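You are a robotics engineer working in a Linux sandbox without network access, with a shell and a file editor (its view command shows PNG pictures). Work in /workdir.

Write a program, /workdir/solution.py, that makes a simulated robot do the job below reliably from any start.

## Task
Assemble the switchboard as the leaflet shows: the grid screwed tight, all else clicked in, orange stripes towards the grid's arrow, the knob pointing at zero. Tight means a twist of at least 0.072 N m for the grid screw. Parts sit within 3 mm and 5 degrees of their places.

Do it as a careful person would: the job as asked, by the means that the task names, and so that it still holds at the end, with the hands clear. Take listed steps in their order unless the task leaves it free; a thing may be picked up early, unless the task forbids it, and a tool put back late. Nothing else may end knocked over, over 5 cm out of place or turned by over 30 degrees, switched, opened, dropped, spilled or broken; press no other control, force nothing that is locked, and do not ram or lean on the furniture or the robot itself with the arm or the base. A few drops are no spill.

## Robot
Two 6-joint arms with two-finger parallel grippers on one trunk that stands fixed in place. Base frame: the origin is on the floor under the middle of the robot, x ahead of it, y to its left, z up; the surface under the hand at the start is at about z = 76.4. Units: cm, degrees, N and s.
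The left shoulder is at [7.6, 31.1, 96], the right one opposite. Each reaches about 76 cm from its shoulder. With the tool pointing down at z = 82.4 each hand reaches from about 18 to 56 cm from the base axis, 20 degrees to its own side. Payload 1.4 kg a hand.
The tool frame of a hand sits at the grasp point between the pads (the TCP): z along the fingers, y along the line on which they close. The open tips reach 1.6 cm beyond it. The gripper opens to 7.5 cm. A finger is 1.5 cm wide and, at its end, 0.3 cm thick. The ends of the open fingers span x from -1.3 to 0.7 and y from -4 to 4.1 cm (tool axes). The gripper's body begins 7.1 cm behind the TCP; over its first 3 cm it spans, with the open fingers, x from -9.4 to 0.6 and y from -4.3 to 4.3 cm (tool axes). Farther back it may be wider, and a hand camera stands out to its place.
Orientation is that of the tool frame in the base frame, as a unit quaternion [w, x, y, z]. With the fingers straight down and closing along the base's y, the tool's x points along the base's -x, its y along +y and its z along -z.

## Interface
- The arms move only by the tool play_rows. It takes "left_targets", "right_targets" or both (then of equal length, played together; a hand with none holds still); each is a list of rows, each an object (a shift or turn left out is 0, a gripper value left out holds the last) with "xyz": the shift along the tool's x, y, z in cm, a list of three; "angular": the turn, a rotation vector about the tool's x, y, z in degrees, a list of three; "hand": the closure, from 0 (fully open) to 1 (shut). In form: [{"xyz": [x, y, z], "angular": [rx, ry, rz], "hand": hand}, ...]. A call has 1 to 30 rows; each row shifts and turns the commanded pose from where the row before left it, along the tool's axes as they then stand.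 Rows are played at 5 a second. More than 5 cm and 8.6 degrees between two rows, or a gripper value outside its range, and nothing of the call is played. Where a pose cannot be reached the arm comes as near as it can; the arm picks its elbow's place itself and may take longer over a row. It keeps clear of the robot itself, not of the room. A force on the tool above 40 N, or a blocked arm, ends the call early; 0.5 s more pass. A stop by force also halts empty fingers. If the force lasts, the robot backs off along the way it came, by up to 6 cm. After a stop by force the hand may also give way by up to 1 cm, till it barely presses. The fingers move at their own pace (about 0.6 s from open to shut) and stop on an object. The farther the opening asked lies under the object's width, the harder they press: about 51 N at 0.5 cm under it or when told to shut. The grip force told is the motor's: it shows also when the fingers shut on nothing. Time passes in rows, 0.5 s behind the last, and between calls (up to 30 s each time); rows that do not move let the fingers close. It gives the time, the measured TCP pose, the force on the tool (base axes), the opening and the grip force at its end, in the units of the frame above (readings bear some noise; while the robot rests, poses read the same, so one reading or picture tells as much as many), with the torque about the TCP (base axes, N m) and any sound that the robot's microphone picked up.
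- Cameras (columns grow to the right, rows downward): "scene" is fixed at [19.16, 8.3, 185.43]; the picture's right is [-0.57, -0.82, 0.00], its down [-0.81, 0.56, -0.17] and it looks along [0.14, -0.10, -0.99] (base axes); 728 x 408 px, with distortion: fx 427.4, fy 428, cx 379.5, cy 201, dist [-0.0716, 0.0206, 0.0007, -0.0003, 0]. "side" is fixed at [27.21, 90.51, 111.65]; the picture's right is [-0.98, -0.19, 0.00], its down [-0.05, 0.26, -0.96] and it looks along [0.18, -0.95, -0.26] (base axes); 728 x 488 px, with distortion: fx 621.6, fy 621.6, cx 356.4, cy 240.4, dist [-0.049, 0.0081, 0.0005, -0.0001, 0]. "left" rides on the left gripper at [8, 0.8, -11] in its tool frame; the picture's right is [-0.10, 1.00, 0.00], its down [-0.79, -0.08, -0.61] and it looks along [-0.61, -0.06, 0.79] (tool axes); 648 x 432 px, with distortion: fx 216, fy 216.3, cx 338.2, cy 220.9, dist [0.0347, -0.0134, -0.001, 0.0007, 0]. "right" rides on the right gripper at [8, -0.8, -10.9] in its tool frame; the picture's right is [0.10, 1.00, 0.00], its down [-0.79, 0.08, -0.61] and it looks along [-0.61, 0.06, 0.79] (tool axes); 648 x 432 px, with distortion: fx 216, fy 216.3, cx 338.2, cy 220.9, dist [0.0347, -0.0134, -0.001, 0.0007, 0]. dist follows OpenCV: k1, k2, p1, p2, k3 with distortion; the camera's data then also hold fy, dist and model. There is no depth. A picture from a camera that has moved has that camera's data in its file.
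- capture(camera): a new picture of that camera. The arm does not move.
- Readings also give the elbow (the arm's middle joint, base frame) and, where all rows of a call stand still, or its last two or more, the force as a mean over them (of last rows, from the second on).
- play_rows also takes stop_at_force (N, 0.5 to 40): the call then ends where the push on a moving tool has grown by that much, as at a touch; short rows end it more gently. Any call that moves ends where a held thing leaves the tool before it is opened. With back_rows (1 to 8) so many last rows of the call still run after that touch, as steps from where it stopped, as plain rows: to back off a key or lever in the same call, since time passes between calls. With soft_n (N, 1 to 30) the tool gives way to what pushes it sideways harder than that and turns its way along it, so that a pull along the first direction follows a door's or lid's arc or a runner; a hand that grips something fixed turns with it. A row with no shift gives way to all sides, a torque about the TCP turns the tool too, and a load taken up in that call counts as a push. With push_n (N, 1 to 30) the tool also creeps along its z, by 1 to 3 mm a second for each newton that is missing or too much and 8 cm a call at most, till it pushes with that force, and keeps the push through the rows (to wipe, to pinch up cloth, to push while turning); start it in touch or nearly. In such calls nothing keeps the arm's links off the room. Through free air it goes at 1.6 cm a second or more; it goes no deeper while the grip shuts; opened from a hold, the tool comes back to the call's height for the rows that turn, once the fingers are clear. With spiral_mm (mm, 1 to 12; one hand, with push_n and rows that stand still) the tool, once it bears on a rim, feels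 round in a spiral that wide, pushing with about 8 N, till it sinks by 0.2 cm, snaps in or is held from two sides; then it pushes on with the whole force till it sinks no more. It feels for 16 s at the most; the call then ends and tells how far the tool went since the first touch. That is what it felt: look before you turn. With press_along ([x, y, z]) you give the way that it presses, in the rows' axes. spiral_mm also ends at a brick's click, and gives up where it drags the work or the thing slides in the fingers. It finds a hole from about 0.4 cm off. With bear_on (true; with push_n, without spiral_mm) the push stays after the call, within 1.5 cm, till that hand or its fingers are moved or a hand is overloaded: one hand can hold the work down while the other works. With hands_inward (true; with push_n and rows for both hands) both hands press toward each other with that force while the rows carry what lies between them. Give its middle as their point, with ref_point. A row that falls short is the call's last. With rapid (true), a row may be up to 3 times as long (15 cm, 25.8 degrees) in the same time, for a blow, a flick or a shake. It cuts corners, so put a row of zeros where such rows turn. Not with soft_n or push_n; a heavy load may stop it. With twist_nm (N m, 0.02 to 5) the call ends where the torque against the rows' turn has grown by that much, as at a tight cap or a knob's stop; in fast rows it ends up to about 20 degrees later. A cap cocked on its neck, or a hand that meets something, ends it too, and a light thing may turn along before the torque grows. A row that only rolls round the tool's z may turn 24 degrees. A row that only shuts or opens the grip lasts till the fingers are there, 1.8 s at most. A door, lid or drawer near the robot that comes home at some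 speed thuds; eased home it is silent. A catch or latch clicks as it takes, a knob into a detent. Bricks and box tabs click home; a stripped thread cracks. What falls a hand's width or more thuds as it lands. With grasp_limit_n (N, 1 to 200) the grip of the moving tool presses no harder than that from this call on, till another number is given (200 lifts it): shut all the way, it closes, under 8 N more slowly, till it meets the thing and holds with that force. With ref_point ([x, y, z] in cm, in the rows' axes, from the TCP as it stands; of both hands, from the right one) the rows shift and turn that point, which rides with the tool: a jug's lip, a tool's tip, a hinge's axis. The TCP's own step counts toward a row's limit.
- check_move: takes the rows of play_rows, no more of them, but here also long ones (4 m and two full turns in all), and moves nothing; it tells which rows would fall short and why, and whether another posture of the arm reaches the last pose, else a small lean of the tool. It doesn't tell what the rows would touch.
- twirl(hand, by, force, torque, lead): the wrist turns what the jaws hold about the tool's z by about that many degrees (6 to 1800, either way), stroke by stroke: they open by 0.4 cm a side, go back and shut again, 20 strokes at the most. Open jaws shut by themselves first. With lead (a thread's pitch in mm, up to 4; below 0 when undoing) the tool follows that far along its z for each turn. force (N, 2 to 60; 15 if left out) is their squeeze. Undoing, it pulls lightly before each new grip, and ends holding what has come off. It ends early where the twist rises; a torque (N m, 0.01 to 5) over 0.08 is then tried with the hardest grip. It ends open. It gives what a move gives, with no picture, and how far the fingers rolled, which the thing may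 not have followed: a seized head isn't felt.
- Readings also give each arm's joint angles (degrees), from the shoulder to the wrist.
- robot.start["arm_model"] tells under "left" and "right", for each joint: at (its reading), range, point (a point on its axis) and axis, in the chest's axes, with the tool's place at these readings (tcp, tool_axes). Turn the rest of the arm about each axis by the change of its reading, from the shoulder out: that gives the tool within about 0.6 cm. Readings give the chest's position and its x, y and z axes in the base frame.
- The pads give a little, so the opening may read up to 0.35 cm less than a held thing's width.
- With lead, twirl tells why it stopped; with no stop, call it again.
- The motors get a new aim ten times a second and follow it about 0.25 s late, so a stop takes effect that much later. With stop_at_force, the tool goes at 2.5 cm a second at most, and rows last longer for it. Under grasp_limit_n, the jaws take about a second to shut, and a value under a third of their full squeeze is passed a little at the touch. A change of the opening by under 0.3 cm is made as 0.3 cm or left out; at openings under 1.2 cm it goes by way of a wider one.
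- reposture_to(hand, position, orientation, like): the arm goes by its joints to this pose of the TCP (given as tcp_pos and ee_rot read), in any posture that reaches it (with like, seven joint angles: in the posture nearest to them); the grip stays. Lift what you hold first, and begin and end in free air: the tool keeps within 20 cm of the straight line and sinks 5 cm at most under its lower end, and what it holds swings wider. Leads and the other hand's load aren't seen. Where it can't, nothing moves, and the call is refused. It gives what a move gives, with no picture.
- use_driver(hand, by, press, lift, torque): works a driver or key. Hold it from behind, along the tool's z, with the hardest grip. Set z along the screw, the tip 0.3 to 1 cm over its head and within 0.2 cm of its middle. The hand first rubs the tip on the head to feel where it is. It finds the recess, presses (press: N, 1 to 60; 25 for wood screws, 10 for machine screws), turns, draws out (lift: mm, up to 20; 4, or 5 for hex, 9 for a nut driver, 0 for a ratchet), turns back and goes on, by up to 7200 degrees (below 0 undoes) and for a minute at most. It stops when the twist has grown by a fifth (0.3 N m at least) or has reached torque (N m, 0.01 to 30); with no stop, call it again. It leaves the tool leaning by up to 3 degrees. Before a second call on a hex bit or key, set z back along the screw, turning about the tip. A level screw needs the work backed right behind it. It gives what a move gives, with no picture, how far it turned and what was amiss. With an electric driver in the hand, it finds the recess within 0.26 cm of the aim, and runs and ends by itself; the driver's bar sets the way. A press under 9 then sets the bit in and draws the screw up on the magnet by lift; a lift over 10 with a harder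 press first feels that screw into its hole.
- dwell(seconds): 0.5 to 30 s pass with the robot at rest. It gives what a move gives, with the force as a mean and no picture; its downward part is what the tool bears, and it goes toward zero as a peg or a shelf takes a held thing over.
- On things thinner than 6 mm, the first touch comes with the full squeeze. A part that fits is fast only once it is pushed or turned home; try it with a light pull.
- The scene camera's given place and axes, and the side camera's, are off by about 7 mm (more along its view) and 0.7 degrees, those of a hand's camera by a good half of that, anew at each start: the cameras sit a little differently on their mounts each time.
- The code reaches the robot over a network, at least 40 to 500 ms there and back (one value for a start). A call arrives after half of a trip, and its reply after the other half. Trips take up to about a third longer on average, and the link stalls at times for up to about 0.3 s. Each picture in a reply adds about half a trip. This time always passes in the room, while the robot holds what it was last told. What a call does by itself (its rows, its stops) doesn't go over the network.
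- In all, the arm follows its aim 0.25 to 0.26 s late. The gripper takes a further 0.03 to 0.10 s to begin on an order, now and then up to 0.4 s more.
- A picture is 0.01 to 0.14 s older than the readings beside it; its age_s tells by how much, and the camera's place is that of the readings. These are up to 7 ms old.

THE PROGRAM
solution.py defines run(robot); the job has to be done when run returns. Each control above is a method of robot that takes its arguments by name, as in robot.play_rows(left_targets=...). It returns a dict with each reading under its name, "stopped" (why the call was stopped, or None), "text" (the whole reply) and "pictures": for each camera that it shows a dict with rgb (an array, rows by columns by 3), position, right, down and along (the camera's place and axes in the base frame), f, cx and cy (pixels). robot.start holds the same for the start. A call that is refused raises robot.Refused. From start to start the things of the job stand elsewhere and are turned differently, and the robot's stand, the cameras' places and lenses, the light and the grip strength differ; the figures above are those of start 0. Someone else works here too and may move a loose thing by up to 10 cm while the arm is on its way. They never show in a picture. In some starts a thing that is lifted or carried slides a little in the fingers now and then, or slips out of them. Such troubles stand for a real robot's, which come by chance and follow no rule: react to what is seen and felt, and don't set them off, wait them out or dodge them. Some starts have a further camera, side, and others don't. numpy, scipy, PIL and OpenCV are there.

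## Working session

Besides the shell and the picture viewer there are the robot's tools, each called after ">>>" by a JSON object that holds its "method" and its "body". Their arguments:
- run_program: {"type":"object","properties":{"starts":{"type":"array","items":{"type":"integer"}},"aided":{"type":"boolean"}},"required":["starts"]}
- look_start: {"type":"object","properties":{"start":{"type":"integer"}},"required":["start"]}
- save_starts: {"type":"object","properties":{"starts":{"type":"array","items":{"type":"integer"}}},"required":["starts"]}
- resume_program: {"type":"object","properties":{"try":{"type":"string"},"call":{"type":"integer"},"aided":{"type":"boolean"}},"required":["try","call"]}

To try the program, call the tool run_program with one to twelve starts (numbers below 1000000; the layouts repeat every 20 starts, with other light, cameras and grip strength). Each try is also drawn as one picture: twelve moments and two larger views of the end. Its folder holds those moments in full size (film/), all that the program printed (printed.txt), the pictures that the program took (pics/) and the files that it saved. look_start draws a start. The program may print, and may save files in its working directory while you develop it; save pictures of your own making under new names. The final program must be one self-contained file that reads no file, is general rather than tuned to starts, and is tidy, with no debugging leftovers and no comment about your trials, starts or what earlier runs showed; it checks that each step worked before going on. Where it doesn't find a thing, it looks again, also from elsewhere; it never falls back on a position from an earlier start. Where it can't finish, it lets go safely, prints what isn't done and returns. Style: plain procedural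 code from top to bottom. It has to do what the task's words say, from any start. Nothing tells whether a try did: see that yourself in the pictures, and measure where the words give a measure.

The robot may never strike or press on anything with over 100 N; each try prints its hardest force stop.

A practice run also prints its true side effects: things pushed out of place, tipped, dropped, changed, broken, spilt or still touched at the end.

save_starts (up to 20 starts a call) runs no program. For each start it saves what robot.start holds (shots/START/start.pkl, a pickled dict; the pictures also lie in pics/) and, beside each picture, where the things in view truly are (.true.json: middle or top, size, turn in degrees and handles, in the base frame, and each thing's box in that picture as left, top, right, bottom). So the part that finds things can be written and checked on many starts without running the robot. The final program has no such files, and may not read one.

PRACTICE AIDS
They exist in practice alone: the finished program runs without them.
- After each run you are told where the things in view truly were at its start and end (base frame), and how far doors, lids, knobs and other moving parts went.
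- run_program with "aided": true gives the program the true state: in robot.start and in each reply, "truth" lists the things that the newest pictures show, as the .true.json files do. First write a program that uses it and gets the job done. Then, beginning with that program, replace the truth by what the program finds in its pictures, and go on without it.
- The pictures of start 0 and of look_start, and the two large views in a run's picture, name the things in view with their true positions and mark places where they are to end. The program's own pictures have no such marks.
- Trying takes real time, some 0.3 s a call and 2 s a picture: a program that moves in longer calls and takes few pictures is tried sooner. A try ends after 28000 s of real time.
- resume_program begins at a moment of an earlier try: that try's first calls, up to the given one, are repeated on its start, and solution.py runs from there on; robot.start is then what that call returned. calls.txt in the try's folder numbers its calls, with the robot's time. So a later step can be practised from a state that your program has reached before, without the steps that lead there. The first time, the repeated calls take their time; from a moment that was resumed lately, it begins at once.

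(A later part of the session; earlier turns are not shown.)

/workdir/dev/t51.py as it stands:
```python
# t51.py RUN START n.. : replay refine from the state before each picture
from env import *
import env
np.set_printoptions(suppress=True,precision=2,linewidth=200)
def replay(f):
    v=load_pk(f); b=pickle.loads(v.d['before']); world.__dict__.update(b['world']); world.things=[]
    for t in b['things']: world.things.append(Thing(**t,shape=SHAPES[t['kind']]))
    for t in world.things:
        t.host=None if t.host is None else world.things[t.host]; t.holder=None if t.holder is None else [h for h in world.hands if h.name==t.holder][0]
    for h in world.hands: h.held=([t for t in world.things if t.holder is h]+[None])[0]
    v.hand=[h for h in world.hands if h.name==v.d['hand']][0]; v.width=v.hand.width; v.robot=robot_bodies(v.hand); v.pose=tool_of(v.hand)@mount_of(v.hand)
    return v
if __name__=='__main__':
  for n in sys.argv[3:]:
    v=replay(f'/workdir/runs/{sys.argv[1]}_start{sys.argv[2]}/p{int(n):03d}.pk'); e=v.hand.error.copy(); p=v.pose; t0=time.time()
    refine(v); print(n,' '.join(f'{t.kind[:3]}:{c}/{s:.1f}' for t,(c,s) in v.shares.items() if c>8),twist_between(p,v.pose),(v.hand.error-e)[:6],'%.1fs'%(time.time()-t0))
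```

```bash
cd /workdir; cp /tmp/final_A.py solution.py; for d in runs/056_start*; do echo "== $d"; grep -h "LEAN\|ST risen\|FIT screw\|TIGHTEN\|Trace\|Error\|END\|take \|plan " $d/log.txt | cut -c1-135 | sed 's/  */ /g' | tail -n +3; done
```

```text
== runs/056_start2
 177 c91 plan right HOME cost 1.4 tilt 12 hold 12 w1.3 open 2.9 pad [0.15 1.35] lean 0 away [0. 0. 3.5]
 194 c102 take True w 1.3 g 57.1 slip [ 0.01 0. -0.02 -0.09 -0.09 -0.01] TRUE d[-0.04 0.02 -0. ] yaw 1 tilt 0
 215 c121 FIT screw
 221 c125 plan right HOME cost 1.6 tilt 24 hold 24 w0.8 open 2.4 pad [0.15 1.35] lean 6 away [0. 0. 3.5]
 238 c134 take True w 0.78 g 57.4 slip [-0.07 0. 0.06 -0. -0.26 0. ] TRUE d[0.08 0.01 0.19] yaw 1 tilt 1
 262 c154 ST risen [0.04 0. 0.5 ] 0
 266 c158 LEAN stays=True p54 [0.04 0. 0.5 ] 0 box [44.0, -11.6] -89.0 [(81.1, 0)]
 266 c158 FIT screw -> True cpu 64
 266 c158 FIT screw
 274 c162 plan right HOME cost 1.4 tilt 16 hold 16 w0.8 open 2.4 pad [0.15 1.35] lean 0 away [0. 0. 3.5]
 290 c171 take True w 0.78 g 57.3 slip [-0.07 0. 0.02 -0. -0.15 -0. ] TRUE d[0.07 0.02 0.12] yaw 1 tilt 0
 311 c189 ST risen [ 0.06 -0. 0.5 ] 0
 316 c193 LEAN stays=True p63 [ 0.06 -0. 0.5 ] 0 box [44.0, -11.6] -89.0 [(81.1, 0)]
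 316 c193 FIT screw -> True cpu 77
 316 c193 TIGHTEN
 370 c223 LEAN stays=True p69 [0.04 0. 0.4 ] 0 box [44.1, -11.6] -89.0 [(81.1, 0)]
 370 c223 TIGHTEN
 430 c255 LEAN stays=True p75 [ 0. -0. 0.4] 0 box [43.8, -11.2] -90.0 [(81.1, 0)]
 441 c258 END cpu 92 pics 76
== runs/056_start20
 186 c102 FIT screw
 201 c107 plan right HOME cost 4.7 tilt 40 hold 40 w0.8 open 2.4 pad [0.15 1.35] lean 0 away [0. 0. 3.5]
 218 c117 take True w 0.76 g 50.8 slip [-0.02 0. -0.05 0. 0.01 -0. ] TRUE d[ 0.04 -0.06 -0.06] yaw 1 tilt 0
 242 c136 ST risen [0. 0. 0.5] 0
 254 c141 LEAN stays=True p45 [0. 0. 0.5] 0 box [44.5, 6.8] -90.0 [(81.1, 0)]
 254 c141 FIT screw -> True cpu 61
 254 c141 FIT screw
 264 c145 plan left HOME cost 3.9 tilt 36 hold 36 w0.8 open 2.4 pad [0.15 1.35] lean 0 away [0. 0. 3.5]
 282 c153 take True w 0.78 g 51.2 slip [ 0.1 0. 0.02 0. 0.04 -0. ] TRUE d[ 0.12 -0.08 0.21] yaw 0 tilt 2
 309 c175 ST risen [ 0. -0. 0.5] 0
 317 c179 LEAN stays=True p55 [ 0. -0. 0.5] 0 box [44.6, 6.7] -90.0 [(81.1, 0)]
 317 c179 FIT screw -> True cpu 77
 317 c179 TIGHTEN
 376 c211 LEAN stays=True p61 [-0.04 0. 0.4 ] 0 box [45.0, 7.2] -91.0 [(81.1, 0)]
 376 c211 TIGHTEN
 430 c242 LEAN stays=True p67 [ 0.06 -0. 0.4 ] 0 box [45.6, 7.5] -89.0 [(81.1, 0)]
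 446 c246 END cpu 87 pics 68
== runs/056_start21
 185 c90 FIT screw
 200 c95 plan right HOME cost 2.6 tilt 28 hold 28 w0.8 open 2.4 pad [0.15 1.35] lean 0 away [0. 0. 3.5]
 218 c104 take True w 0.76 g 57.3 slip [ 0.1 0. -0.06 0. 0.11 -0. ] TRUE d[-0.07 -0.06 0.03] yaw 0 tilt 1
 242 c124 ST risen [-0.4 0.2 0.6] 63
 254 c129 LEAN stays=False p46 [-0.4 0.2 0.6] 63 box [39.9, 6.5] -90.0 [(81.1, 0)]
 262 c133 plan left HOME cost 1.5 tilt 53 hold 12 w0.8 open 2.4 pad [0.33 1.42] lean 0 away [0. 0. 3.5]
 284 c140 take True w 0.76 g 56.9 slip [ 0.03 0. -0.06 0. 0.05 0. ] TRUE d[-0.01 0.05 -0.32] yaw -70 tilt 64
 305 c155 ST risen [ 0.13 -0.1 0.5 ] 0
 310 c159 LEAN stays=True p54 [ 0.13 -0.1 0.5 ] 0 box [39.9, 6.4] -89.0 [(81.1, 0)]
 310 c159 FIT screw -> True cpu 80
 310 c159 FIT screw
 325 c164 plan left stage cost 11.1 tilt 35 hold 108 w0.8 open 2.4 pad [0.4 1.22] lean 0 away [-1.88 0.65 2.88] rest [41.96 -6.8
 347 c174 take True w 0.28 g 57.1 slip [ 0.11 0. -0.13 0. -0.07 0. ] TRUE d[ 0.18 -0.86 -0.11] yaw -110 tilt 89
 387 c193 plan right stage cost 6.1 tilt 2 hold 80 w0.8 open 2.4 pad [0.4 1.22] lean 0 away [0. 0. 3.5] rest [ 42.09 -14.41 77.
 414 c203 take True w 0.85 g 6.5 slip [-0.12 0. 0.01 -0. -0.22 -0. ] TRUE d[-0.06 -0.07 -0.03] yaw 152 tilt 78
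 429 c213 plan right HOME cost 2.1 tilt 50 hold 28 w0.8 open 1.7 pad [0.33 1.42] lean 8 away [0. 0. 3.5]
 451 c222 take True w 0.76 g 57.2 slip [-0.03 0. -0.02 0. 0.01 0. ] TRUE d[-0.2 0.41 -0.15] yaw 49 tilt 78
 477 c240 ST risen [ 0.16 -0.2 0.6 ] 61
 483 c244 LEAN stays=False p77 [ 0.16 -0.2 0.6 ] 61 box [39.9, 6.4] -89.0 [(81.1, 0)]
 490 c248 plan right HOME cost 2.1 tilt 44 hold 20 w0.8 open 2.4 pad [0.33 1.42] lean 2 away [0. 0. 3.5]
 514 c258 take True w 0.76 g 56.9 slip [-0.16 0. -0.12 0. 0.1 0. ] TRUE d[-0.05 -0.05 -0.19] yaw -74 tilt 59
 554 c285 ST risen [ 0. -0. 0.5] 0
 559 c289 LEAN stays=True p86 [ 0. -0. 0.5] 0 box [39.9, 6.4] -90.0 [(81.1, 0)]
 559 c289 FIT screw -> True cpu 143
 559 c289 TIGHTEN
 840 c429 TIGHTEN -> True box[39.9, 7.4, 79.2] yaw -1 tilt 0 TRUE d[-0.14 -0.11 -0.47] yaw 23 tilt 0
 845 c433 LEAN stays=True p104 [-0.07 -0.1 0. ] 0 box [40.7, 7.7] -92.0 [(81.1, 0)]
 845 c433 TIGHTEN
 1122 c570 TIGHTEN -> True box[41.1, 8.7, 79.2] yaw -0 tilt 0 TRUE d[-0.1 -0. -0.49] yaw 47 tilt 0
 1128 c574 LEAN stays=True p122 [ 0. -0. 0.] 0 box [41.7, 8.9] -90.0 [(81.1, 0)]
 1144 c578 END cpu 171 pics 123
== runs/056_start29
 177 c83 FIT screw
 190 c88 plan right stage cost 12.4 tilt 48 hold 84 w0.8 open 2.4 pad [0.4 1.22] lean 0 away [0. 0. 3.5] rest [ 35.97 -11.17 7
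 210 c97 take True w 0.81 g 50.5 slip [ 0.04 0. -0.01 0. -0.02 0. ] TRUE d[ 0.41 -0.16 -0.03] yaw 44 tilt 26
 229 c107 plan left HOME cost 5.4 tilt 40 hold 40 w0.8 open 2.4 pad [0.33 1.42] lean 8 away [0. 0. 3.5]
 254 c117 take True w 0.76 g 55.4 slip [ 0.04 0. -0.04 -0. 0.22 0. ] TRUE d[-0.23 0.07 -0.09] yaw 160 tilt 78
 278 c136 ST risen [0.3 0.1 0.5] 31
 284 c140 LEAN stays=False p48 [0.3 0.1 0.5] 31 box [44.7, 2.1] -90.0 [(81.1, 0)]
 291 c144 plan left HOME cost 2.7 tilt 13 hold 28 w0.8 open 2.4 pad [0.4 1.22] lean 0 away [0. 0. 3.5]
 316 c156 take True w 0.76 g 54.9 slip [ 0.02 0. 0.06 0. -0.08 0. ] TRUE d[ 0.19 -0.05 -0.21] yaw 38 tilt 30
 422 c239 ST risen [-0.18 0.1 0.5 ] 28
 428 c243 LEAN stays=False p60 [-0.18 0.1 0.5 ] 28 box [45.3, 1.7] -92.0 [(81.1, 0)]
 437 c247 plan left HOME cost 1.0 tilt 6 hold 20 w0.8 open 2.4 pad [0.15 1.35] lean 2 away [0. 0. 3.5]
 453 c254 take True w 0.73 g 54.7 slip [0.03 0. 0.02 0. 0.08 0. ] TRUE d[ 0.02 -0.2 -0.21] yaw -14 tilt 29
 477 c272 ST risen [-0.07 0. 0.5 ] 0
 481 c276 LEAN stays=True p69 [-0.07 0. 0.5 ] 0 box [45.3, 1.6] -92.0 [(81.1, 0)]
 481 c276 FIT screw -> True cpu 100
 481 c276 FIT screw
 496 c281 plan right HOME cost 3.8 tilt 36 hold 36 w0.8 open 2.4 pad [0.15 1.35] lean 0 away [0. 0. 3.5]
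 511 c288 take True w 0.76 g 55.0 slip [-0.05 0. -0.07 0. -0.16 -0. ] TRUE d[0.06 0.25 0.04] yaw 0 tilt 1
 533 c304 ST risen [ 0.07 -0. 0.5 ] 0
 540 c308 LEAN stays=True p77 [ 0.07 -0. 0.5 ] 0 box [45.3, 1.6] -92.0 [(81.1, 0)]
 540 c308 FIT screw -> True cpu 112
 540 c308 TIGHTEN
 809 c445 TIGHTEN -> True box[45.3, 3.1, 79.2] yaw -1 tilt 0 TRUE d[-0. -0. -0.47] yaw 88 tilt 0
 813 c449 LEAN stays=True p95 [-0.04 0. 0. ] 0 box [45.9, 2.6] -91.0 [(81.1, 0)]
 813 c449 TIGHTEN
 1106 c591 TIGHTEN -> True box[45.2, 3.2, 79.2] yaw -2 tilt 0 TRUE d[ 0.08 0.02 -0.49] yaw -33 tilt 0
 1111 c595 LEAN stays=True p113 [ 0.07 -0. 0. ] 0 box [45.5, 2.6] -92.0 [(81.1, 0)]
 1122 c598 END cpu 146 pics 114
== runs/056_start32
 154 c79 FIT screw
 168 c84 plan right HOME cost 1.2 tilt 16 hold 16 w0.8 open 2.4 pad [0.15 1.35] lean 0 away [0. 0. 3.5]
 192 c94 take True w 0.78 g 57.3 slip [ 0.02 0. -0.18 -0. 0.19 0. ] TRUE d[ 0.09 -0.06 -0.04] yaw 0 tilt 0
 214 c113 ST risen [0. 0. 0.5] 0
 218 c117 LEAN stays=True p42 [0. 0. 0.5] 0 box [39.8, -4.6] -90.0 [(81.1, 0)]
 218 c117 FIT screw -> True cpu 51
 218 c117 FIT screw
 228 c121 plan right stage cost 7.8 tilt 36 hold 116 w0.8 open 2.4 pad [0.33 1.42] lean 0 away [-2.03 0.44 2.82] rest [ 32.97 -18
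 249 c132 take True w 0.78 g 57.2 slip [-0.09 0. 0.01 0. 0.17 0. ] TRUE d[-0.15 -0.07 -0.1 ] yaw -158 tilt 78
 268 c142 plan right stage cost 5.6 tilt 1 hold 80 w0.8 open 2.4 pad [0.15 1.35] lean 0 away [0. 0. 3.5] rest [ 39.29 -18.31 77.
 289 c152 take True w 0.78 g 37.7 slip [-0.04 0. -0.04 -0. -0.4 0. ] TRUE d[-0.1 0.12 0.04] yaw -21 tilt 78
 304 c162 plan right HOME cost 3.0 tilt 43 hold 32 w0.8 open 2.4 pad [0.33 1.42] lean 8 away [0. 0. 3.5]
 325 c172 take True w 0.78 g 56.7 slip [ 0.14 0. -0.01 0. 0.14 0. ] TRUE d[-0.17 0.04 -0.04] yaw 32 tilt 77
 354 c196 ST risen [ 0. -0.2 0.5] 24
 360 c200 LEAN stays=False p62 [ 0. -0.2 0.5] 24 box [39.9, -4.7] -90.0 [(81.1, 0)]
 370 c204 plan right HOME cost 0.8 tilt 25 hold 8 w0.8 open 2.4 pad [0.4 1.22] lean 0 away [0. 0. 3.5]
 392 c214 take True w 0.78 g 56.9 slip [ 0.02 0. -0.07 0. -0.09 -0. ] TRUE d[ 0.01 -0.29 -0.22] yaw -161 tilt 24
 447 c261 ST risen [ 0.1 -0.2 0.5] 24
 452 c265 LEAN stays=False p72 [ 0.1 -0.2 0.5] 24 box [39.9, -4.7] -90.0 [(81.1, 0)]
 460 c269 plan right HOME cost 0.7 tilt 18 hold 12 w0.8 open 2.4 pad [0.15 1.35] lean 0 away [0. 0. 3.5]
 472 c274 take False w 2.4 g 0.0 moved [-0. -0. 0. -0. 0. 0.] TRUE d[ 0.02 -0.01 -0.05] yaw -131 tilt 24
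 485 c282 LEAN stays=True p80 [ 0.1 -0.2 0.5] 24 box [39.9, -4.7] -90.0 [(81.1, 0)]
 485 c282 FIT screw -> True cpu 116
 485 c282 TIGHTEN
 544 c313 LEAN stays=True p86 [-0.1 0. 0.4] 0 box [39.8, -4.7] -90.0 [(81.1, 0)]
 544 c313 TIGHTEN
 592 c336 LEAN stays=False p92 [ 0.42 -0.22 0.6 ] 59 box [40.2, -5.2] -88.0 [(81.1, 0)]
 592 c336 FIT screw
 600 c340 plan right HOME cost 3.8 tilt 35 hold 32 w0.8 open 2.4 pad [-0.33 1.4 ] lean 8 away [0. 0. 3.5]
 618 c349 take True w 0.78 g 57.0 slip [0. 0. 0.02 0. 0.28 0. ] TRUE d[ 0.02 -0.01 -0.03] yaw -37 tilt 59
 650 c375 ST risen [ 0.03 -0.01 0.5 ] 0
 656 c379 LEAN stays=True p101 [ 0.03 -0.01 0.5 ] 0 box [40.2, -5.2] -88.0 [(81.1, 0)]
 656 c379 FIT screw -> True cpu 144
 695 c401 LEAN stays=True p106 [ 0.03 -0.01 0.4 ] 0 box [40.1, -5.1] -88.0 [(81.1, 0)]
 706 c404 END cpu 150 pics 107
== runs/056_start38
 148 c90 FIT screw
 155 c94 plan right HOME cost 0.9 tilt 4 hold 4 w0.8 open 2.4 pad [-0.3 1.08] lean 0 away [0. 0. 3.5]
 174 c102 take True w 0.77 g 50.9 slip [-0.04 0. 0.05 0. 0.01 0. ] TRUE d[ 0.04 -0.08 -0.12] yaw 1 tilt 0
 199 c123 ST risen [0. 0. 0.5] 0
 203 c127 LEAN stays=True p43 [0. 0. 0.5] 0 box [34.4, -8.0] -90.0 [(81.1, 0)]
 203 c127 FIT screw -> True cpu 47
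 203 c127 FIT screw
 210 c131 plan right HOME cost 0.7 tilt 4 hold 4 w0.8 open 2.4 pad [-0.3 1.08] lean 0 away [0. 0. 3.5]
 232 c142 take True w 0.77 g 50.6 slip [-0.03 0. 0.06 0. 0.16 0. ] TRUE d[ 0.03 -0.04 -0.1 ] yaw 1 tilt 5
 255 c163 ST risen [-0.1 0.2 0.6] 60
 259 c167 LEAN stays=False p52 [-0.1 0.2 0.6] 60 box [34.4, -8.0] -90.0 [(81.1, 0)]
 267 c171 plan NONE
 267 c171 plan NONE
 267 c171 plan NONE
 302 c175 plan NONE
 302 c175 plan NONE
 302 c175 plan NONE
 337 c179 plan NONE
 337 c179 plan NONE
 337 c179 plan NONE
 372 c183 plan NONE
 372 c183 plan NONE
 372 c183 plan NONE
 407 c187 plan NONE
 407 c187 plan NONE
 407 c187 plan NONE
 407 c187 FIT screw -> False cpu 442
 407 c187 TIGHTEN
 488 c217 LEAN stays=True p68 [-0.06 0. 0.4 ] 0 box [34.1, -8.1] -89.0 [(81.1, 0)]
 499 c220 END cpu 448 pics 69
== runs/056_start40
 153 c82 FIT screw
 168 c87 plan right HOME cost 4.7 tilt 40 hold 40 w0.8 open 2.4 pad [0.15 1.35] lean 0 away [0. 0. 3.5]
 185 c96 take True w 0.78 g 51.1 slip [ 0.05 0. -0.02 -0. 0.12 0. ] TRUE d[ 0.07 -0.03 -0.07] yaw 1 tilt 1
 206 c116 ST risen [0. 0. 0.5] 0
 219 c121 LEAN stays=True p43 [0. 0. 0.5] 0 box [44.5, 7.0] -90.0 [(81.1, 0)]
 219 c121 FIT screw -> True cpu 54
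 219 c121 FIT screw
 236 c126 plan left HOME cost 4.0 tilt 36 hold 36 w0.8 open 2.4 pad [0.15 1.35] lean 0 away [0. 0. 3.5]
 256 c135 take True w 0.76 g 50.7 slip [0.17 0. 0.05 0. 0.16 0. ] TRUE d[-0.05 0.17 -0.05] yaw 1 tilt 0
 280 c156 ST risen [ 0. -0. 0.5] 0
 287 c160 LEAN stays=True p52 [ 0. -0. 0.5] 0 box [44.6, 6.9] -90.0 [(81.1, 0)]
 287 c160 FIT screw -> True cpu 68
 287 c160 TIGHTEN
 345 c192 LEAN stays=True p58 [-0.04 0. 0.4 ] 0 box [45.0, 7.4] -91.0 [(81.1, 0)]
 345 c192 TIGHTEN
 400 c222 LEAN stays=True p64 [ 0.04 -0. 0.4 ] 0 box [45.4, 8.3] -91.0 [(81.1, 0)]
 416 c226 END cpu 79 pics 65
== runs/056_start43
 197 c83 FIT screw
 212 c88 plan right HOME cost 2.3 tilt 24 hold 24 w0.8 open 2.4 pad [0.15 1.35] lean 6 away [-1.21 0.71 3.21]
 240 c100 take True w 0.77 g 51.2 slip [-0.03 0. 0.02 0. -0.49 0. ] TRUE d[ 0.03 -0.14 -0.04] yaw 2 tilt 5
 271 c119 ST risen [0. 0. 0.5] 0
 282 c124 LEAN stays=True p44 [0. 0. 0.5] 0 box [39.5, 2.0] -90.0 [(81.1, 0)]
 282 c124 FIT screw -> True cpu 64
 282 c124 FIT screw
 298 c129 plan right stage cost 8.4 tilt 43 hold 136 w0.3 open 2.0 pad [0.4 1.22] lean 8 away [0. 0. 3.5] rest [ 35.48 -18.72 7
 324 c139 take True w 0.26 g 51.2 slip [ 0.01 0. -0.01 0. 0.15 0. ] TRUE d[-0.03 0.01 -0.07] yaw 27 tilt 180
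 343 c149 plan right HOME cost 5.3 tilt 39 hold 40 w0.8 open 2.4 pad [0.33 1.42] lean 8 away [0. 0. 3.5]
 367 c159 take True w 0.79 g 51.3 slip [ 0.12 0. -0.01 0. 0.43 0. ] TRUE d[0.24 0.33 0.1 ] yaw 25 tilt 77
 403 c182 ST risen [-0.4 0.2 0.6] 67
 408 c186 LEAN stays=False p59 [-0.4 0.2 0.6] 67 box [39.5, 2.0] -90.0 [(81.1, 0)]
 416 c190 plan NONE
 416 c190 plan NONE
 416 c190 plan NONE
 454 c194 plan right HOME cost 1.5 tilt 55 hold 12 w0.8 open 2.4 pad [0.52 1.42] lean 0 away [0. 0. 3.5]
 480 c205 take True w 0.77 g 50.4 slip [-0.01 0. -0.1 0. 0.12 0. ] TRUE d[ 0.01 -0.01 0.09] yaw -161 tilt 66
 507 c221 ST risen [-0.04 -0. 0.5 ] 0
 513 c225 LEAN stays=True p70 [-0.04 -0. 0.5 ] 0 box [39.5, 1.9] -89.0 [(81.1, 0)]
 513 c225 FIT screw -> True cpu 196
 513 c225 TIGHTEN
 582 c257 LEAN stays=True p76 [-0.04 0. 0.4 ] 0 box [40.0, 2.1] -91.0 [(81.1, 0)]
 582 c257 TIGHTEN
 648 c289 LEAN stays=True p82 [ 0.03 -0.01 0.4 ] 0 box [40.6, 2.3] -88.0 [(81.1, 0)]
 665 c293 END cpu 204 pics 83
== runs/056_start45
 194 c89 FIT screw
 203 c93 plan right HOME cost 5.8 tilt 50 hold 28 w0.8 open 1.7 pad [0.52 1.42] lean 8 away [0. 0. 3.5]
 223 c100 take True w 0.77 g 56.3 slip [ 0.02 0. -0.1 -0. 0.32 -0. ] TRUE d[ 0.03 -0.09 -0.15] yaw 81 tilt 78
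 259 c124 ST risen [ 0.2 -0.2 0.4] 33
 266 c128 LEAN stays=False p45 [ 0.2 -0.2 0.4] 33 box [39.6, -13.1] -90.0 [(81.1, 0)]
 274 c132 plan right HOME cost 1.1 tilt 39 hold 8 w0.8 open 2.4 pad [0.4 1.22] lean 0 away [0. 0. 3.5]
 295 c141 take True w 0.77 g 55.5 slip [-0.03 0. -0.04 0. 0.09 0. ] TRUE d[-0.04 0.05 -0.13] yaw -97 tilt 30
 323 c161 ST risen [-0.2 0.2 0.5] 23
 329 c165 LEAN stays=False p55 [-0.2 0.2 0.5] 23 box [39.6, -13.1] -90.0 [(81.1, 0)]
 337 c169 plan right HOME cost 0.8 tilt 18 hold 12 w0.8 open 2.4 pad [0.15 1.35] lean 0 away [0. 0. 3.5]
 362 c178 take True w 0.76 g 55.7 slip [ 0.05 0. -0.01 0. -0.04 -0. ] TRUE d[ 0.01 0.04 -0.21] yaw -86 tilt 23
 391 c197 ST risen [-0.1 0. 0.5] 0
 395 c201 LEAN stays=True p64 [-0.1 0. 0.5] 0 box [39.6, -13.1] -90.0 [(81.1, 0)]
 395 c201 FIT screw -> True cpu 105
 395 c201 FIT screw
 404 c205 plan right HOME cost 1.0 tilt 16 hold 16 w0.8 open 2.4 pad [0.15 1.35] lean 0 away [0. 0. 3.5]
 422 c213 take True w 0.77 g 55.9 slip [-0.04 0. 0.08 -0. -0.11 -0. ] TRUE d[-0.04 0.02 -0.06] yaw 0 tilt 1
 446 c230 ST risen [0. 0. 0.5] 0
 452 c234 LEAN stays=True p72 [0. 0. 0.5] 0 box [39.5, -13.1] -90.0 [(81.1, 0)]
 452 c234 FIT screw -> True cpu 119
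 452 c234 TIGHTEN
 745 c369 TIGHTEN -> True box[40.7, -12.8, 79.2] yaw 1 tilt 0 TRUE d[ 0.08 -0.07 -0.49] yaw 83 tilt 0
 750 c373 LEAN stays=True p89 [0. 0. 0.] 0 box [40.0, -12.3] -90.0 [(81.1, 0)]
 750 c373 TIGHTEN
 1055 c512 TIGHTEN -> True box[41.7, -11.0, 79.1] yaw -4 tilt 0 TRUE d[ 0.11 -0.08 -0.47] yaw -36 tilt 0
 1061 c516 LEAN stays=True p107 [ 0.01 -0.01 0. ] 0 box [41.1, -10.8] -93.0 [(81.1, 0)]
 1072 c519 END cpu 160 pics 108
== runs/056_start47
 203 c88 FIT screw
 214 c92 plan left HOME cost 3.0 tilt 32 hold 32 w0.8 open 2.4 pad [0.15 1.35] lean 0 away [0. 0. 3.5]
 238 c103 take True w 0.78 g 57.8 slip [-0.12 0. -0.13 -0. -0.01 0. ] TRUE d[-0.22 0.11 -0.11] yaw 2 tilt 4
 269 c123 ST risen [0. 0. 0.5] 0
 276 c127 LEAN stays=True p43 [0. 0. 0.5] 0 box [39.4, 7.0] -90.0 [(81.1, 0)]
 276 c127 FIT screw -> True cpu 61
 276 c127 FIT screw
 288 c131 plan right HOME cost 3.3 tilt 32 hold 32 w0.8 open 2.4 pad [0.15 1.35] lean 0 away [0. 0. 3.5]
 316 c141 take True w 0.78 g 57.2 slip [-0.06 0. -0.04 0. -0.12 0. ] TRUE d[-0.06 -0.12 -0.18] yaw 0 tilt 0
 344 c161 ST risen [0. 0. 0.5] 0
 352 c165 LEAN stays=True p52 [0. 0. 0.5] 0 box [39.5, 7.0] -90.0 [(81.1, 0)]
 352 c165 FIT screw -> True cpu 75
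 352 c165 TIGHTEN
 423 c199 LEAN stays=True p58 [-0.01 0.01 0.4 ] 0 box [40.0, 7.5] -93.0 [(81.1, 0)]
 423 c199 TIGHTEN
 488 c230 LEAN stays=True p64 [-0.06 -0. 0.4 ] 0 box [40.7, 7.5] -91.0 [(81.1, 0)]
 505 c234 END cpu 86 pics 65
== runs/056_start54
 191 c82 FIT screw
 207 c87 plan right HOME cost 2.6 tilt 28 hold 28 w0.8 open 2.4 pad [0.15 1.35] lean 0 away [0. 0. 3.5]
 225 c95 take True w 0.76 g 58.4 slip [-0.05 0. -0.05 -0. 0.14 -0. ] TRUE d[-0.09 -0.14 0.11] yaw 1 tilt 1
 258 c114 ST risen [ 0.1 -2.1 1.2] 0
 271 c119 LEAN stays=True p43 [ 0.1 -2.1 1.2] 0 box [38.9, 3.3] -89.0 [(81.1, 0)]
 271 c119 FIT screw -> True cpu 72
 271 c119 FIT screw
 284 c123 plan right HOME cost 3.3 tilt 32 hold 32 w0.8 open 2.4 pad [0.15 1.35] lean 0 away [0. 0. 3.5]
 312 c135 take True w 0.76 g 57.9 slip [ 0.03 0. -0.07 0. 0.07 -0. ] TRUE d[ 0.92 -2.05 2.28] yaw 1 tilt 4
 370 c164 ST risen [-0.04 -0. 0.5 ] 0
 377 c168 LEAN stays=True p56 [-0.04 -0. 0.5 ] 0 box [38.9, 3.3] -89.0 [(81.1, 0)]
 377 c168 FIT screw -> True cpu 92
 377 c168 TIGHTEN
 427 c194 LEAN stays=False p63 [ 0.76 -2.64 0.7 ] 78 box [37.4, 3.7] -86.0 [(81.1, 0)]
 427 c194 FIT screw
 540 c234 plan left HOME cost 1.5 tilt 56 hold 16 w0.8 open 2.4 pad [0.52 1.42] lean 0 away [0. 0. 3.5]
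 567 c244 take False w 2.39 g 0.1 moved [-0.06 0.15 -0.07 0.02 0.07 -0. ] TRUE d[-1.36 -0.1 -0.16] yaw -38 tilt 78
 599 c258 plan right HOME cost 5.2 tilt 54 hold 24 w0.8 open 2.4 pad [0.52 1.42] lean 8 away [0. 0. 3.5]
 627 c269 take False w 2.39 g 0.0 moved [ 0. 0. -0. -0. 0. -0.] TRUE d[-0.67 -0.03 -0.12] yaw -64 tilt 78
 656 c282 plan left stage cost 6.5 tilt 11 hold 92 w0.8 open 1.7 pad [0.52 1.42] lean 0 away [0. 0. 3.5] rest [33.11 18.57 77.4
 678 c291 take True w 0.27 g 58.2 slip [ 0.03 0. 0.01 -0. -0.13 -0. ] TRUE d[-0.06 0.7 0.17] yaw -101 tilt 89
 702 c303 plan left stage cost 7.4 tilt 21 hold 104 w0.8 open 2.4 pad [0.33 1.42] lean 0 away [0. 0. 3.5] rest [44.34 17.25 77.
 724 c311 take True w 0.8 g 9.8 slip [0.05 0. 0.05 0. 0.05 0. ] TRUE d[-0.2 0.06 0.11] yaw -42 tilt 78
 745 c323 plan left HOME cost 5.7 tilt 46 hold 36 w0.8 open 2.4 pad [0.52 1.42] lean 8 away [0. 0. 3.5]
 767 c329 take False w 2.39 g 0.1 moved [-0. -0. 0. 0. -0. 0.] TRUE d[-0.27 -0.21 0.23] yaw 71 tilt 78
 775 c333 plan left HOME cost 6.3 tilt 44 hold 36 w0.8 open 2.4 pad [0.33 1.42] lean 8 away [0. 0. 3.5]
 805 c346 take True w 0.76 g 57.3 slip [ 0.13 0. -0.01 -0. 0.73 0. ] TRUE d[-0.04 -0.2 0.1 ] yaw 73 tilt 78
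 844 c369 ST risen [ 0.02 -0.01 0.5 ] 0
 851 c373 LEAN stays=True p128 [ 0.02 -0.01 0.5 ] 0 box [36.2, 4.4] -81.0 [(81.1, 0)]
 851 c373 FIT screw -> True cpu 253
 896 c395 LEAN stays=True p133 [ 0.08 -0.04 0.4 ] 0 box [36.3, 5.2] -82.0 [(81.1, 0)]
 896 c395 TIGHTEN
 963 c424 LEAN stays=True p139 [0.12 0.01 0.4 ] 0 box [36.4, 5.1] -82.0 [(81.1, 0)]
 982 c428 END cpu 266 pics 140
== runs/056_start7
 161 c82 FIT screw
 173 c87 plan left HOME cost 3.0 tilt 32 hold 32 w0.8 open 2.4 pad [0.15 1.35] lean 0 away [0. 0. 3.5]
 191 c96 take True w 0.78 g 57.0 slip [-0.11 0. -0.15 -0. 0.01 -0. ] TRUE d[-0.26 0.05 -0.08] yaw 0 tilt 1
 216 c115 ST risen [ 0. -0. 0.5] 0
 222 c119 LEAN stays=True p43 [ 0. -0. 0.5] 0 box [39.6, 6.9] -90.0 [(81.1, 0)]
 222 c119 FIT screw -> True cpu 58
 222 c119 FIT screw
 232 c123 plan right HOME cost 3.2 tilt 31 hold 32 w0.8 open 2.4 pad [0.15 1.35] lean 0 away [0. 0. 3.5]
 256 c133 take True w 0.78 g 57.2 slip [-0.01 0. 0.04 0. 0.11 -0. ] TRUE d[-0.16 -0.13 -0.18] yaw -2 tilt 5
 280 c152 ST risen [-0.2 -0.3 0.6] 61
 289 c156 LEAN stays=False p52 [-0.2 -0.3 0.6] 61 box [39.8, 7.2] -90.0 [(81.1, 0)]
 297 c160 plan right HOME cost 1.2 tilt 55 hold 8 w0.8 open 2.4 pad [0.4 1.22] lean 0 away [0. 0. 3.5]
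 319 c168 take True w 0.78 g 56.5 slip [ 0.06 0. -0. 0. -0.01 0. ] TRUE d[ 0.1 -0.07 -0.24] yaw 53 tilt 61
 349 c190 ST risen [0.1 0. 0.5] 0
 354 c194 LEAN stays=True p62 [0.1 0. 0.5] 0 box [39.8, 7.2] -90.0 [(81.1, 0)]
 354 c194 FIT screw -> True cpu 93
 354 c194 TIGHTEN
 418 c227 LEAN stays=True p68 [0.06 0. 0.4 ] 0 box [40.2, 8.0] -91.0 [(81.1, 0)]
 418 c227 TIGHTEN
 480 c259 LEAN stays=True p74 [ 0. -0. 0.4] 0 box [40.9, 8.3] -90.0 [(81.1, 0)]
 496 c263 END cpu 105 pics 75
```

```bash
cd /workdir; sed -n '/FIT screw$/,$p' runs/056_start54/log.txt | sed -n 1,62p | cut -c1-170 | sed 's/  */ /g'; echo; grep -n "inspect" runs/056_start38/log.txt | tail -4 | cut -c1-170;  grep -n "inspect" runs/056_start43/log.txt | tail -9 | cut -c1-170; ls runs/056_start38/*.state; grep -n "def replay" -A22 dev/t51.py dev/*.py | head -40
```

```text
 191 c82 FIT screw
 195 c84 . p35 l 
 207 c87 . p36 r 
 207 c87 inspect True screw[59.3, -6.4, 78.1] yaw 0 tilt 0 TRUE d[-0.06 0. 0.04] yaw 1 tilt 0
 207 c87 plan right HOME cost 2.6 tilt 28 hold 28 w0.8 open 2.4 pad [0.15 1.35] lean 0 away [0. 0. 3.5]
 217 c90 afresh box [ 0.2 0.07 -0. -0. 0. 0.12] 129/0.91
 217 c90 . p37 r 
 217 c90 refit 0.71 cov 97 [ 0.14 0.07 0.11 -0.3 0.32 0. ]
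 220 c92 . p38 r 
 220 c92 refit 0.66 cov 106 [-0.04 -0.03 -0.05 -0.17 0.58 -0.03]
 225 c95 take True w 0.76 g 58.4 slip [-0.05 0. -0.05 -0. 0.14 -0. ] TRUE d[-0.09 -0.14 0.11] yaw 1 tilt 1
 229 c97 . p39 r box:120/0.0 gri:494/0.0 MISSED box grid ALL OFF
 234 c99 afresh box [-0.8 -1.2 0. 0. -0.01 0.62] 651/0.57
 234 c99 . p40 r box:185/0.4 roc:30/0.1 MISSED rocker ALL OFF
 234 c99 refit 0.00 cov 1 [-0.01 -0.02 -0.04 -0.18 0.12 -0.02]
 241 c102 press 4 lev [-6. 0. -0.] drift 0.05 bend 0.3 F 4 h 0.87
 242 c103 felt TRUE d[-0.08 -2.39 -0.01] yaw 18 tilt 1
 244 c105 . p41 r box:154/0.4 roc:38/0.4 
 244 c105 refit 0.42 cov 136 [ 0.04 0.06 0.29 -1.17 2.05 0.33]
 244 c105 line_up True off [ 0.01 0.05 1.14 -0.13 0.24 -0.05] TRUE d[ 0.05 -2.52 -0. ] yaw 18 tilt 0
 256 c113 ST opened [ 0.1 -2.1 1.2] 0
 258 c114 ST risen [ 0.1 -2.1 1.2] 0
 266 c117 . p42 l box:170/0.3 MISSED box 
 271 c119 . p43 l box:196/0.3 MISSED box 
 271 c119 inspect True screw[39.2, 9.2, 81.1] yaw -0 tilt 0 TRUE d[ 0.21 -2.2 0.7 ] yaw 18 tilt 0
 271 c119 LEAN stays=True p43 [ 0.1 -2.1 1.2] 0 box [38.9, 3.3] -89.0 [(81.1, 0)]
 271 c119 put_home True off [ 0. 0. 0. -0. 0. -0.] TRUE d[ 0.26 -2.13 0.73] yaw 18 tilt 0
 271 c119 FIT screw -> True cpu 72
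 271 c119 == state 119screw
 271 c119 FIT screw
 280 c121 . p44 l roc:34/0.3 roc:47/0.0 MISSED rocker rocker 
 284 c123 . p45 l box:173/0.3 roc:33/0.1 roc:41/0.1 MISSED box rocker rocker 
 284 c123 inspect True screw[59.3, -2.0, 78.1] yaw -0 tilt 0 TRUE d[-0.09 -2.58 0.06] yaw 1 tilt 0
 284 c123 plan right HOME cost 3.3 tilt 32 hold 32 w0.8 open 2.4 pad [0.15 1.35] lean 0 away [0. 0. 3.5]
 302 c128 . p46 r 
 302 c128 refit 0.63 cov 98 [ 0.03 0.03 0.01 -0.13 0.46 0.01]
 304 c130 . p47 r 
 304 c130 refit 0.59 cov 105 [ 0.02 -0.02 -0.01 -0.22 0.56 0.02]
 312 c135 take True w 0.76 g 57.9 slip [ 0.03 0. -0.07 0. 0.07 -0. ] TRUE d[ 0.92 -2.05 2.28] yaw 1 tilt 4
 316 c136 said: stopped in row 13 (right hand): the arm was blocked
 318 c138 . p48 r box:218/0.0 gri:306/0.0 MISSED box grid 
 318 c138 refit 0.29 cov 65 [-0.02 -0.01 0. -1.08 2.81 0.75]
 318 c138 line_up False off [ 0.42 0.02 3.99 0.49 -0.51 -0.13] 
 318 c138 seek box
 328 c141 . p49 l roc:56/0.0 roc:61/0.0 MISSED rocker rocker 
 331 c143 . p50 l roc:63/0.0 MISSED rocker 
 331 c143 seek -> True
 331 c143 box[39.4, 3.8, 79.2] yaw 2 tilt 0 TRUE d[0. 0. 0.] yaw 2 tilt 0
 341 c145 . p51 l 
 348 c148 . p52 r 
 348 c148 refit 0.25 cov 91 [ 0.11 0.07 0.14 -1.92 -0.92 -1.13]
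 354 c151 press 4 lev [-8. -1. -0.] drift 0.14 bend 0.6 F 4 h 0.62
 355 c152 felt TRUE d[-0.07 0.13 -0.04] yaw 18 tilt 1
 357 c155 . p53 r 
 357 c155 refit 0.52 cov 140 [-0. -0. 0.11 -5.78 8.26 1.18]
 361 c158 . p54 r 
 361 c158 refit 0.57 cov 154 [-0.01 -0.02 0.04 -3.39 3.43 0.11]
 361 c158 line_up True off [ 0.01 -0.04 1.2 0.18 0.07 0.08] TRUE d[-0.05 0.06 -0.11] yaw 18 tilt 1
 369 c163 ST opened [-0.04 -0. 0.5 ] 0
 370 c164 ST risen [-0.04 -0. 0.5 ] 0
 374 c166 . p55 r 
 377 c168 . p56 r 

130:  337 c179    inspect True screw[33.7, -15.4, 80.8] yaw 146 tilt 84  TRUE d[0.11 0.07 0.41] yaw 64 tilt 60
136:  372 c183    inspect True screw[33.8, -15.3, 80.8] yaw 147 tilt 85  TRUE d[-0.01 -0.02  0.38] yaw 64 tilt 60
142:  407 c187    inspect True screw[33.8, -15.2, 80.8] yaw 153 tilt 84  TRUE d[-0.   -0.11  0.38] yaw 64 tilt 60
159:  488 c217    inspect True screw[33.1, 0.1, 81.0] yaw 0 tilt 0  TRUE d[-0.01 -0.02 -0.1 ] yaw 167 tilt 0
87:  282 c124        inspect True screw[38.4, 9.9, 81.1] yaw 0 tilt 0  TRUE d[0.08 0.04 0.02] yaw 151 tilt 0
95:  298 c129    inspect True screw[61.8, -10.6, 77.3] yaw -177 tilt 179  TRUE d[ 0.09  0.01 -0.02] yaw 29 tilt 180
106:  343 c149    inspect True screw[36.0, -18.6, 77.5] yaw -80 tilt 79  TRUE d[-0.04 -0.14  0.11] yaw 62 tilt 78
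130:  408 c186        inspect True screw[38.1, -5.5, 81.1] yaw 180 tilt 66  TRUE d[0.06 0.14 0.05] yaw -164 tilt 67
135:  416 c190    inspect True screw[38.2, -5.4, 80.8] yaw 178 tilt 83  TRUE d[-0.01 -0.04  0.37] yaw -164 tilt 67
141:  454 c194    inspect True screw[38.2, -5.5, 81.1] yaw 179 tilt 67  TRUE d[0.04 0.13 0.05] yaw -164 tilt 67
165:  513 c225        inspect True screw[38.6, -5.7, 81.1] yaw -0 tilt 0  TRUE d[ 0.01  0.05 -0.02] yaw 155 tilt 0
181:  582 c257    inspect True screw[39.2, 10.1, 80.7] yaw -0 tilt 0  TRUE d[-0.08  0.06  0.29] yaw 117 tilt 0
195:  648 c289    inspect True screw[40.0, -5.4, 80.7] yaw -0 tilt 0  TRUE d[-0.08  0.08  0.27] yaw 124 tilt 0
runs/056_start38/127screw.state
runs/056_start38/187tighten.state
runs/056_start38/52grid.state
runs/056_start38/90screw.state
runs/056_start38/ready.state
dev/t51.py:5:def replay(f):
dev/t51.py-6-    v=load_pk(f); b=pickle.loads(v.d['before']); world.__dict__.update(b['world']); world.things=[]
dev/t51.py-7-    for t in b['things']: world.things.append(Thing(**t,shape=SHAPES[t['kind']]))
dev/t51.py-8-    for t in world.things:
dev/t51.py-9-        t.host=None if t.host is None else world.things[t.host]; t.holder=None if t.holder is None else [h for h in world.hands if h.name==t.holder][0]
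dev/t51.py-10-    for h in world.hands: h.held=([t for t in world.things if t.holder is h]+[None])[0]
dev/t51.py-11-    v.hand=[h for h in world.hands if h.name==v.d['hand']][0]; v.width=v.hand.width; v.robot=robot_bodies(v.hand); v.pose=tool_of(v.hand)@mount_of(v.hand)
dev/t51.py-12-    return v
dev/t51.py-13-if __name__=='__main__':
dev/t51.py-14-  for n in sys.argv[3:]:
dev/t51.py-15-    v=replay(f'/workdir/runs/{sys.argv[1]}_start{sys.argv[2]}/p{int(n):03d}.pk'); e=v.hand.error.copy(); p=v.pose; t0=time.time()
dev/t51.py-16-    refine(v); print(n,' '.join(f'{t.kind[:3]}:{c}/{s:.1f}' for t,(c,s) in v.shares.items() if c>8),twist_between(p,v.pose),(v.hand.error-e)[:6],'%.1fs'%(time.time()-t0))
--
dev/t51.py:5:def replay(f):
dev/t51.py-6-    v=load_pk(f); b=pickle.loads(v.d['before']); world.__dict__.update(b['world']); world.things=[]
dev/t51.py-7-    for t in b['things']: world.things.append(Thing(**t,shape=SHAPES[t['kind']]))
dev/t51.py-8-    for t in world.things:
dev/t51.py-9-        t.host=None if t.host is None else world.things[t.host]; t.holder=None if t.holder is None else [h for h in world.hands if h.name==t.holder][0]
dev/t51.py-10-    for h in world.hands: h.held=([t for t in world.things if t.holder is h]+[None])[0]
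dev/t51.py-11-    v.hand=[h for h in world.hands if h.name==v.d['hand']][0]; v.width=v.hand.width; v.robot=robot_bodies(v.hand); v.pose=tool_of(v.hand)@mount_of(v.hand)
dev/t51.py-12-    return v
dev/t51.py-13-if __name__=='__main__':
dev/t51.py-14-  for n in sys.argv[3:]:
dev/t51.py-15-    v=replay(f'/workdir/runs/{sys.argv[1]}_start{sys.argv[2]}/p{int(n):03d}.pk'); e=v.hand.error.copy(); p=v.pose; t0=time.time()
dev/t51.py-16-    refine(v); print(n,' '.join(f'{t.kind[:3]}:{c}/{s:.1f}' for t,(c,s) in v.shares.items() if c>8),twist_between(p,v.pose),(v.hand.error-e)[:6],'%.1fs'%(time.time()-t0))
```

```bash
cd /workdir; sed -n '/^def best_stage/,/^def plan_move/p' src/j_plan.py; ./fn clearance obstacles
```

```text
def best_stage(plan, part, stages, spin, turned, height_at):
    """Adds to the plan where to set the part down, should it not go home at once; returns the cost from there on."""
    plan.release = None
    if stages is not None:
        tools = stages.release @ inv(plan.hold @ turned)
        costs = STAGING_COST + stages.cost + stages.onward[spin] + ease(plan.hand, tools, stages.floor + 0.03, height_at)
        for at in zip(*np.unravel_index(np.argsort(costs, axis=None)[:6], costs.shape)):
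            if costs[at] < np.inf and way_out(plan.hand, tools[at], plan.width + 1.2, obstacles(part), [3.5 * UP]) is not None:
                plan.release, plan.rest = tools[at], stages.rest[at[1]] @ inv(turned)
                plan.floor = stages.floor[at[1]]
                return costs[at]
    return np.inf


def misgivings(hand, part, tools):
    """A cost for tool poses that lie far over on the other side, or are like those from which the part was missed."""
    alike = np.zeros(tools.shape[:-2])
    for tool in (tool for other, tool in part.misses if other is hand):
        cosine = (np.einsum("...ij,ij->...", tools[..., :3, :3], tool[:3, :3]) - 1) / 2
        alike += (cosine > 0.88) & (norm(tools[..., :3, 3] - tool[:3, 3], axis=-1) < 4)
    return 0.5 * alike ** 2 + 0.15 * np.maximum(across(hand, tools[..., :3, 3]) - 27, 0)


def plan_move(part, seat, unease=0.0, haste=0.0, margin=0.03):
def clearance(hand, tools, opening, bodies, load=None, most=1.5):
    """For each tool pose, the least gap between the hand with its load and the bodies, less the berth."""
    points, berth = hand_points(hand, opening)
    if load is not None:
        carried = carry(load.grip, along_edges(load.shape.pieces, 2.5)[::1 + len(load.shape.pieces) // 4])
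        points, berth = np.vstack([points, carried]), np.r_[berth, np.zeros(len(carried))]
    least = []
    for batch in np.array_split(tools, 1 + len(tools) // 200):
        placed = points @ np.swapaxes(batch[:, :3, :3], 1, 2) + batch[:, None, :3, 3]
        least.append((gaps(placed.reshape(-1, 3), bodies, most).reshape(len(batch), -1) - berth).min(1))
    return np.concatenate(least)

def obstacles(*but):
    feet = [Record(shape=ARM_FOOT, pose=hand.shoulder) for hand in world.hands]
    return scenery(but + tuple(hand.held for hand in world.hands)) + feet
```

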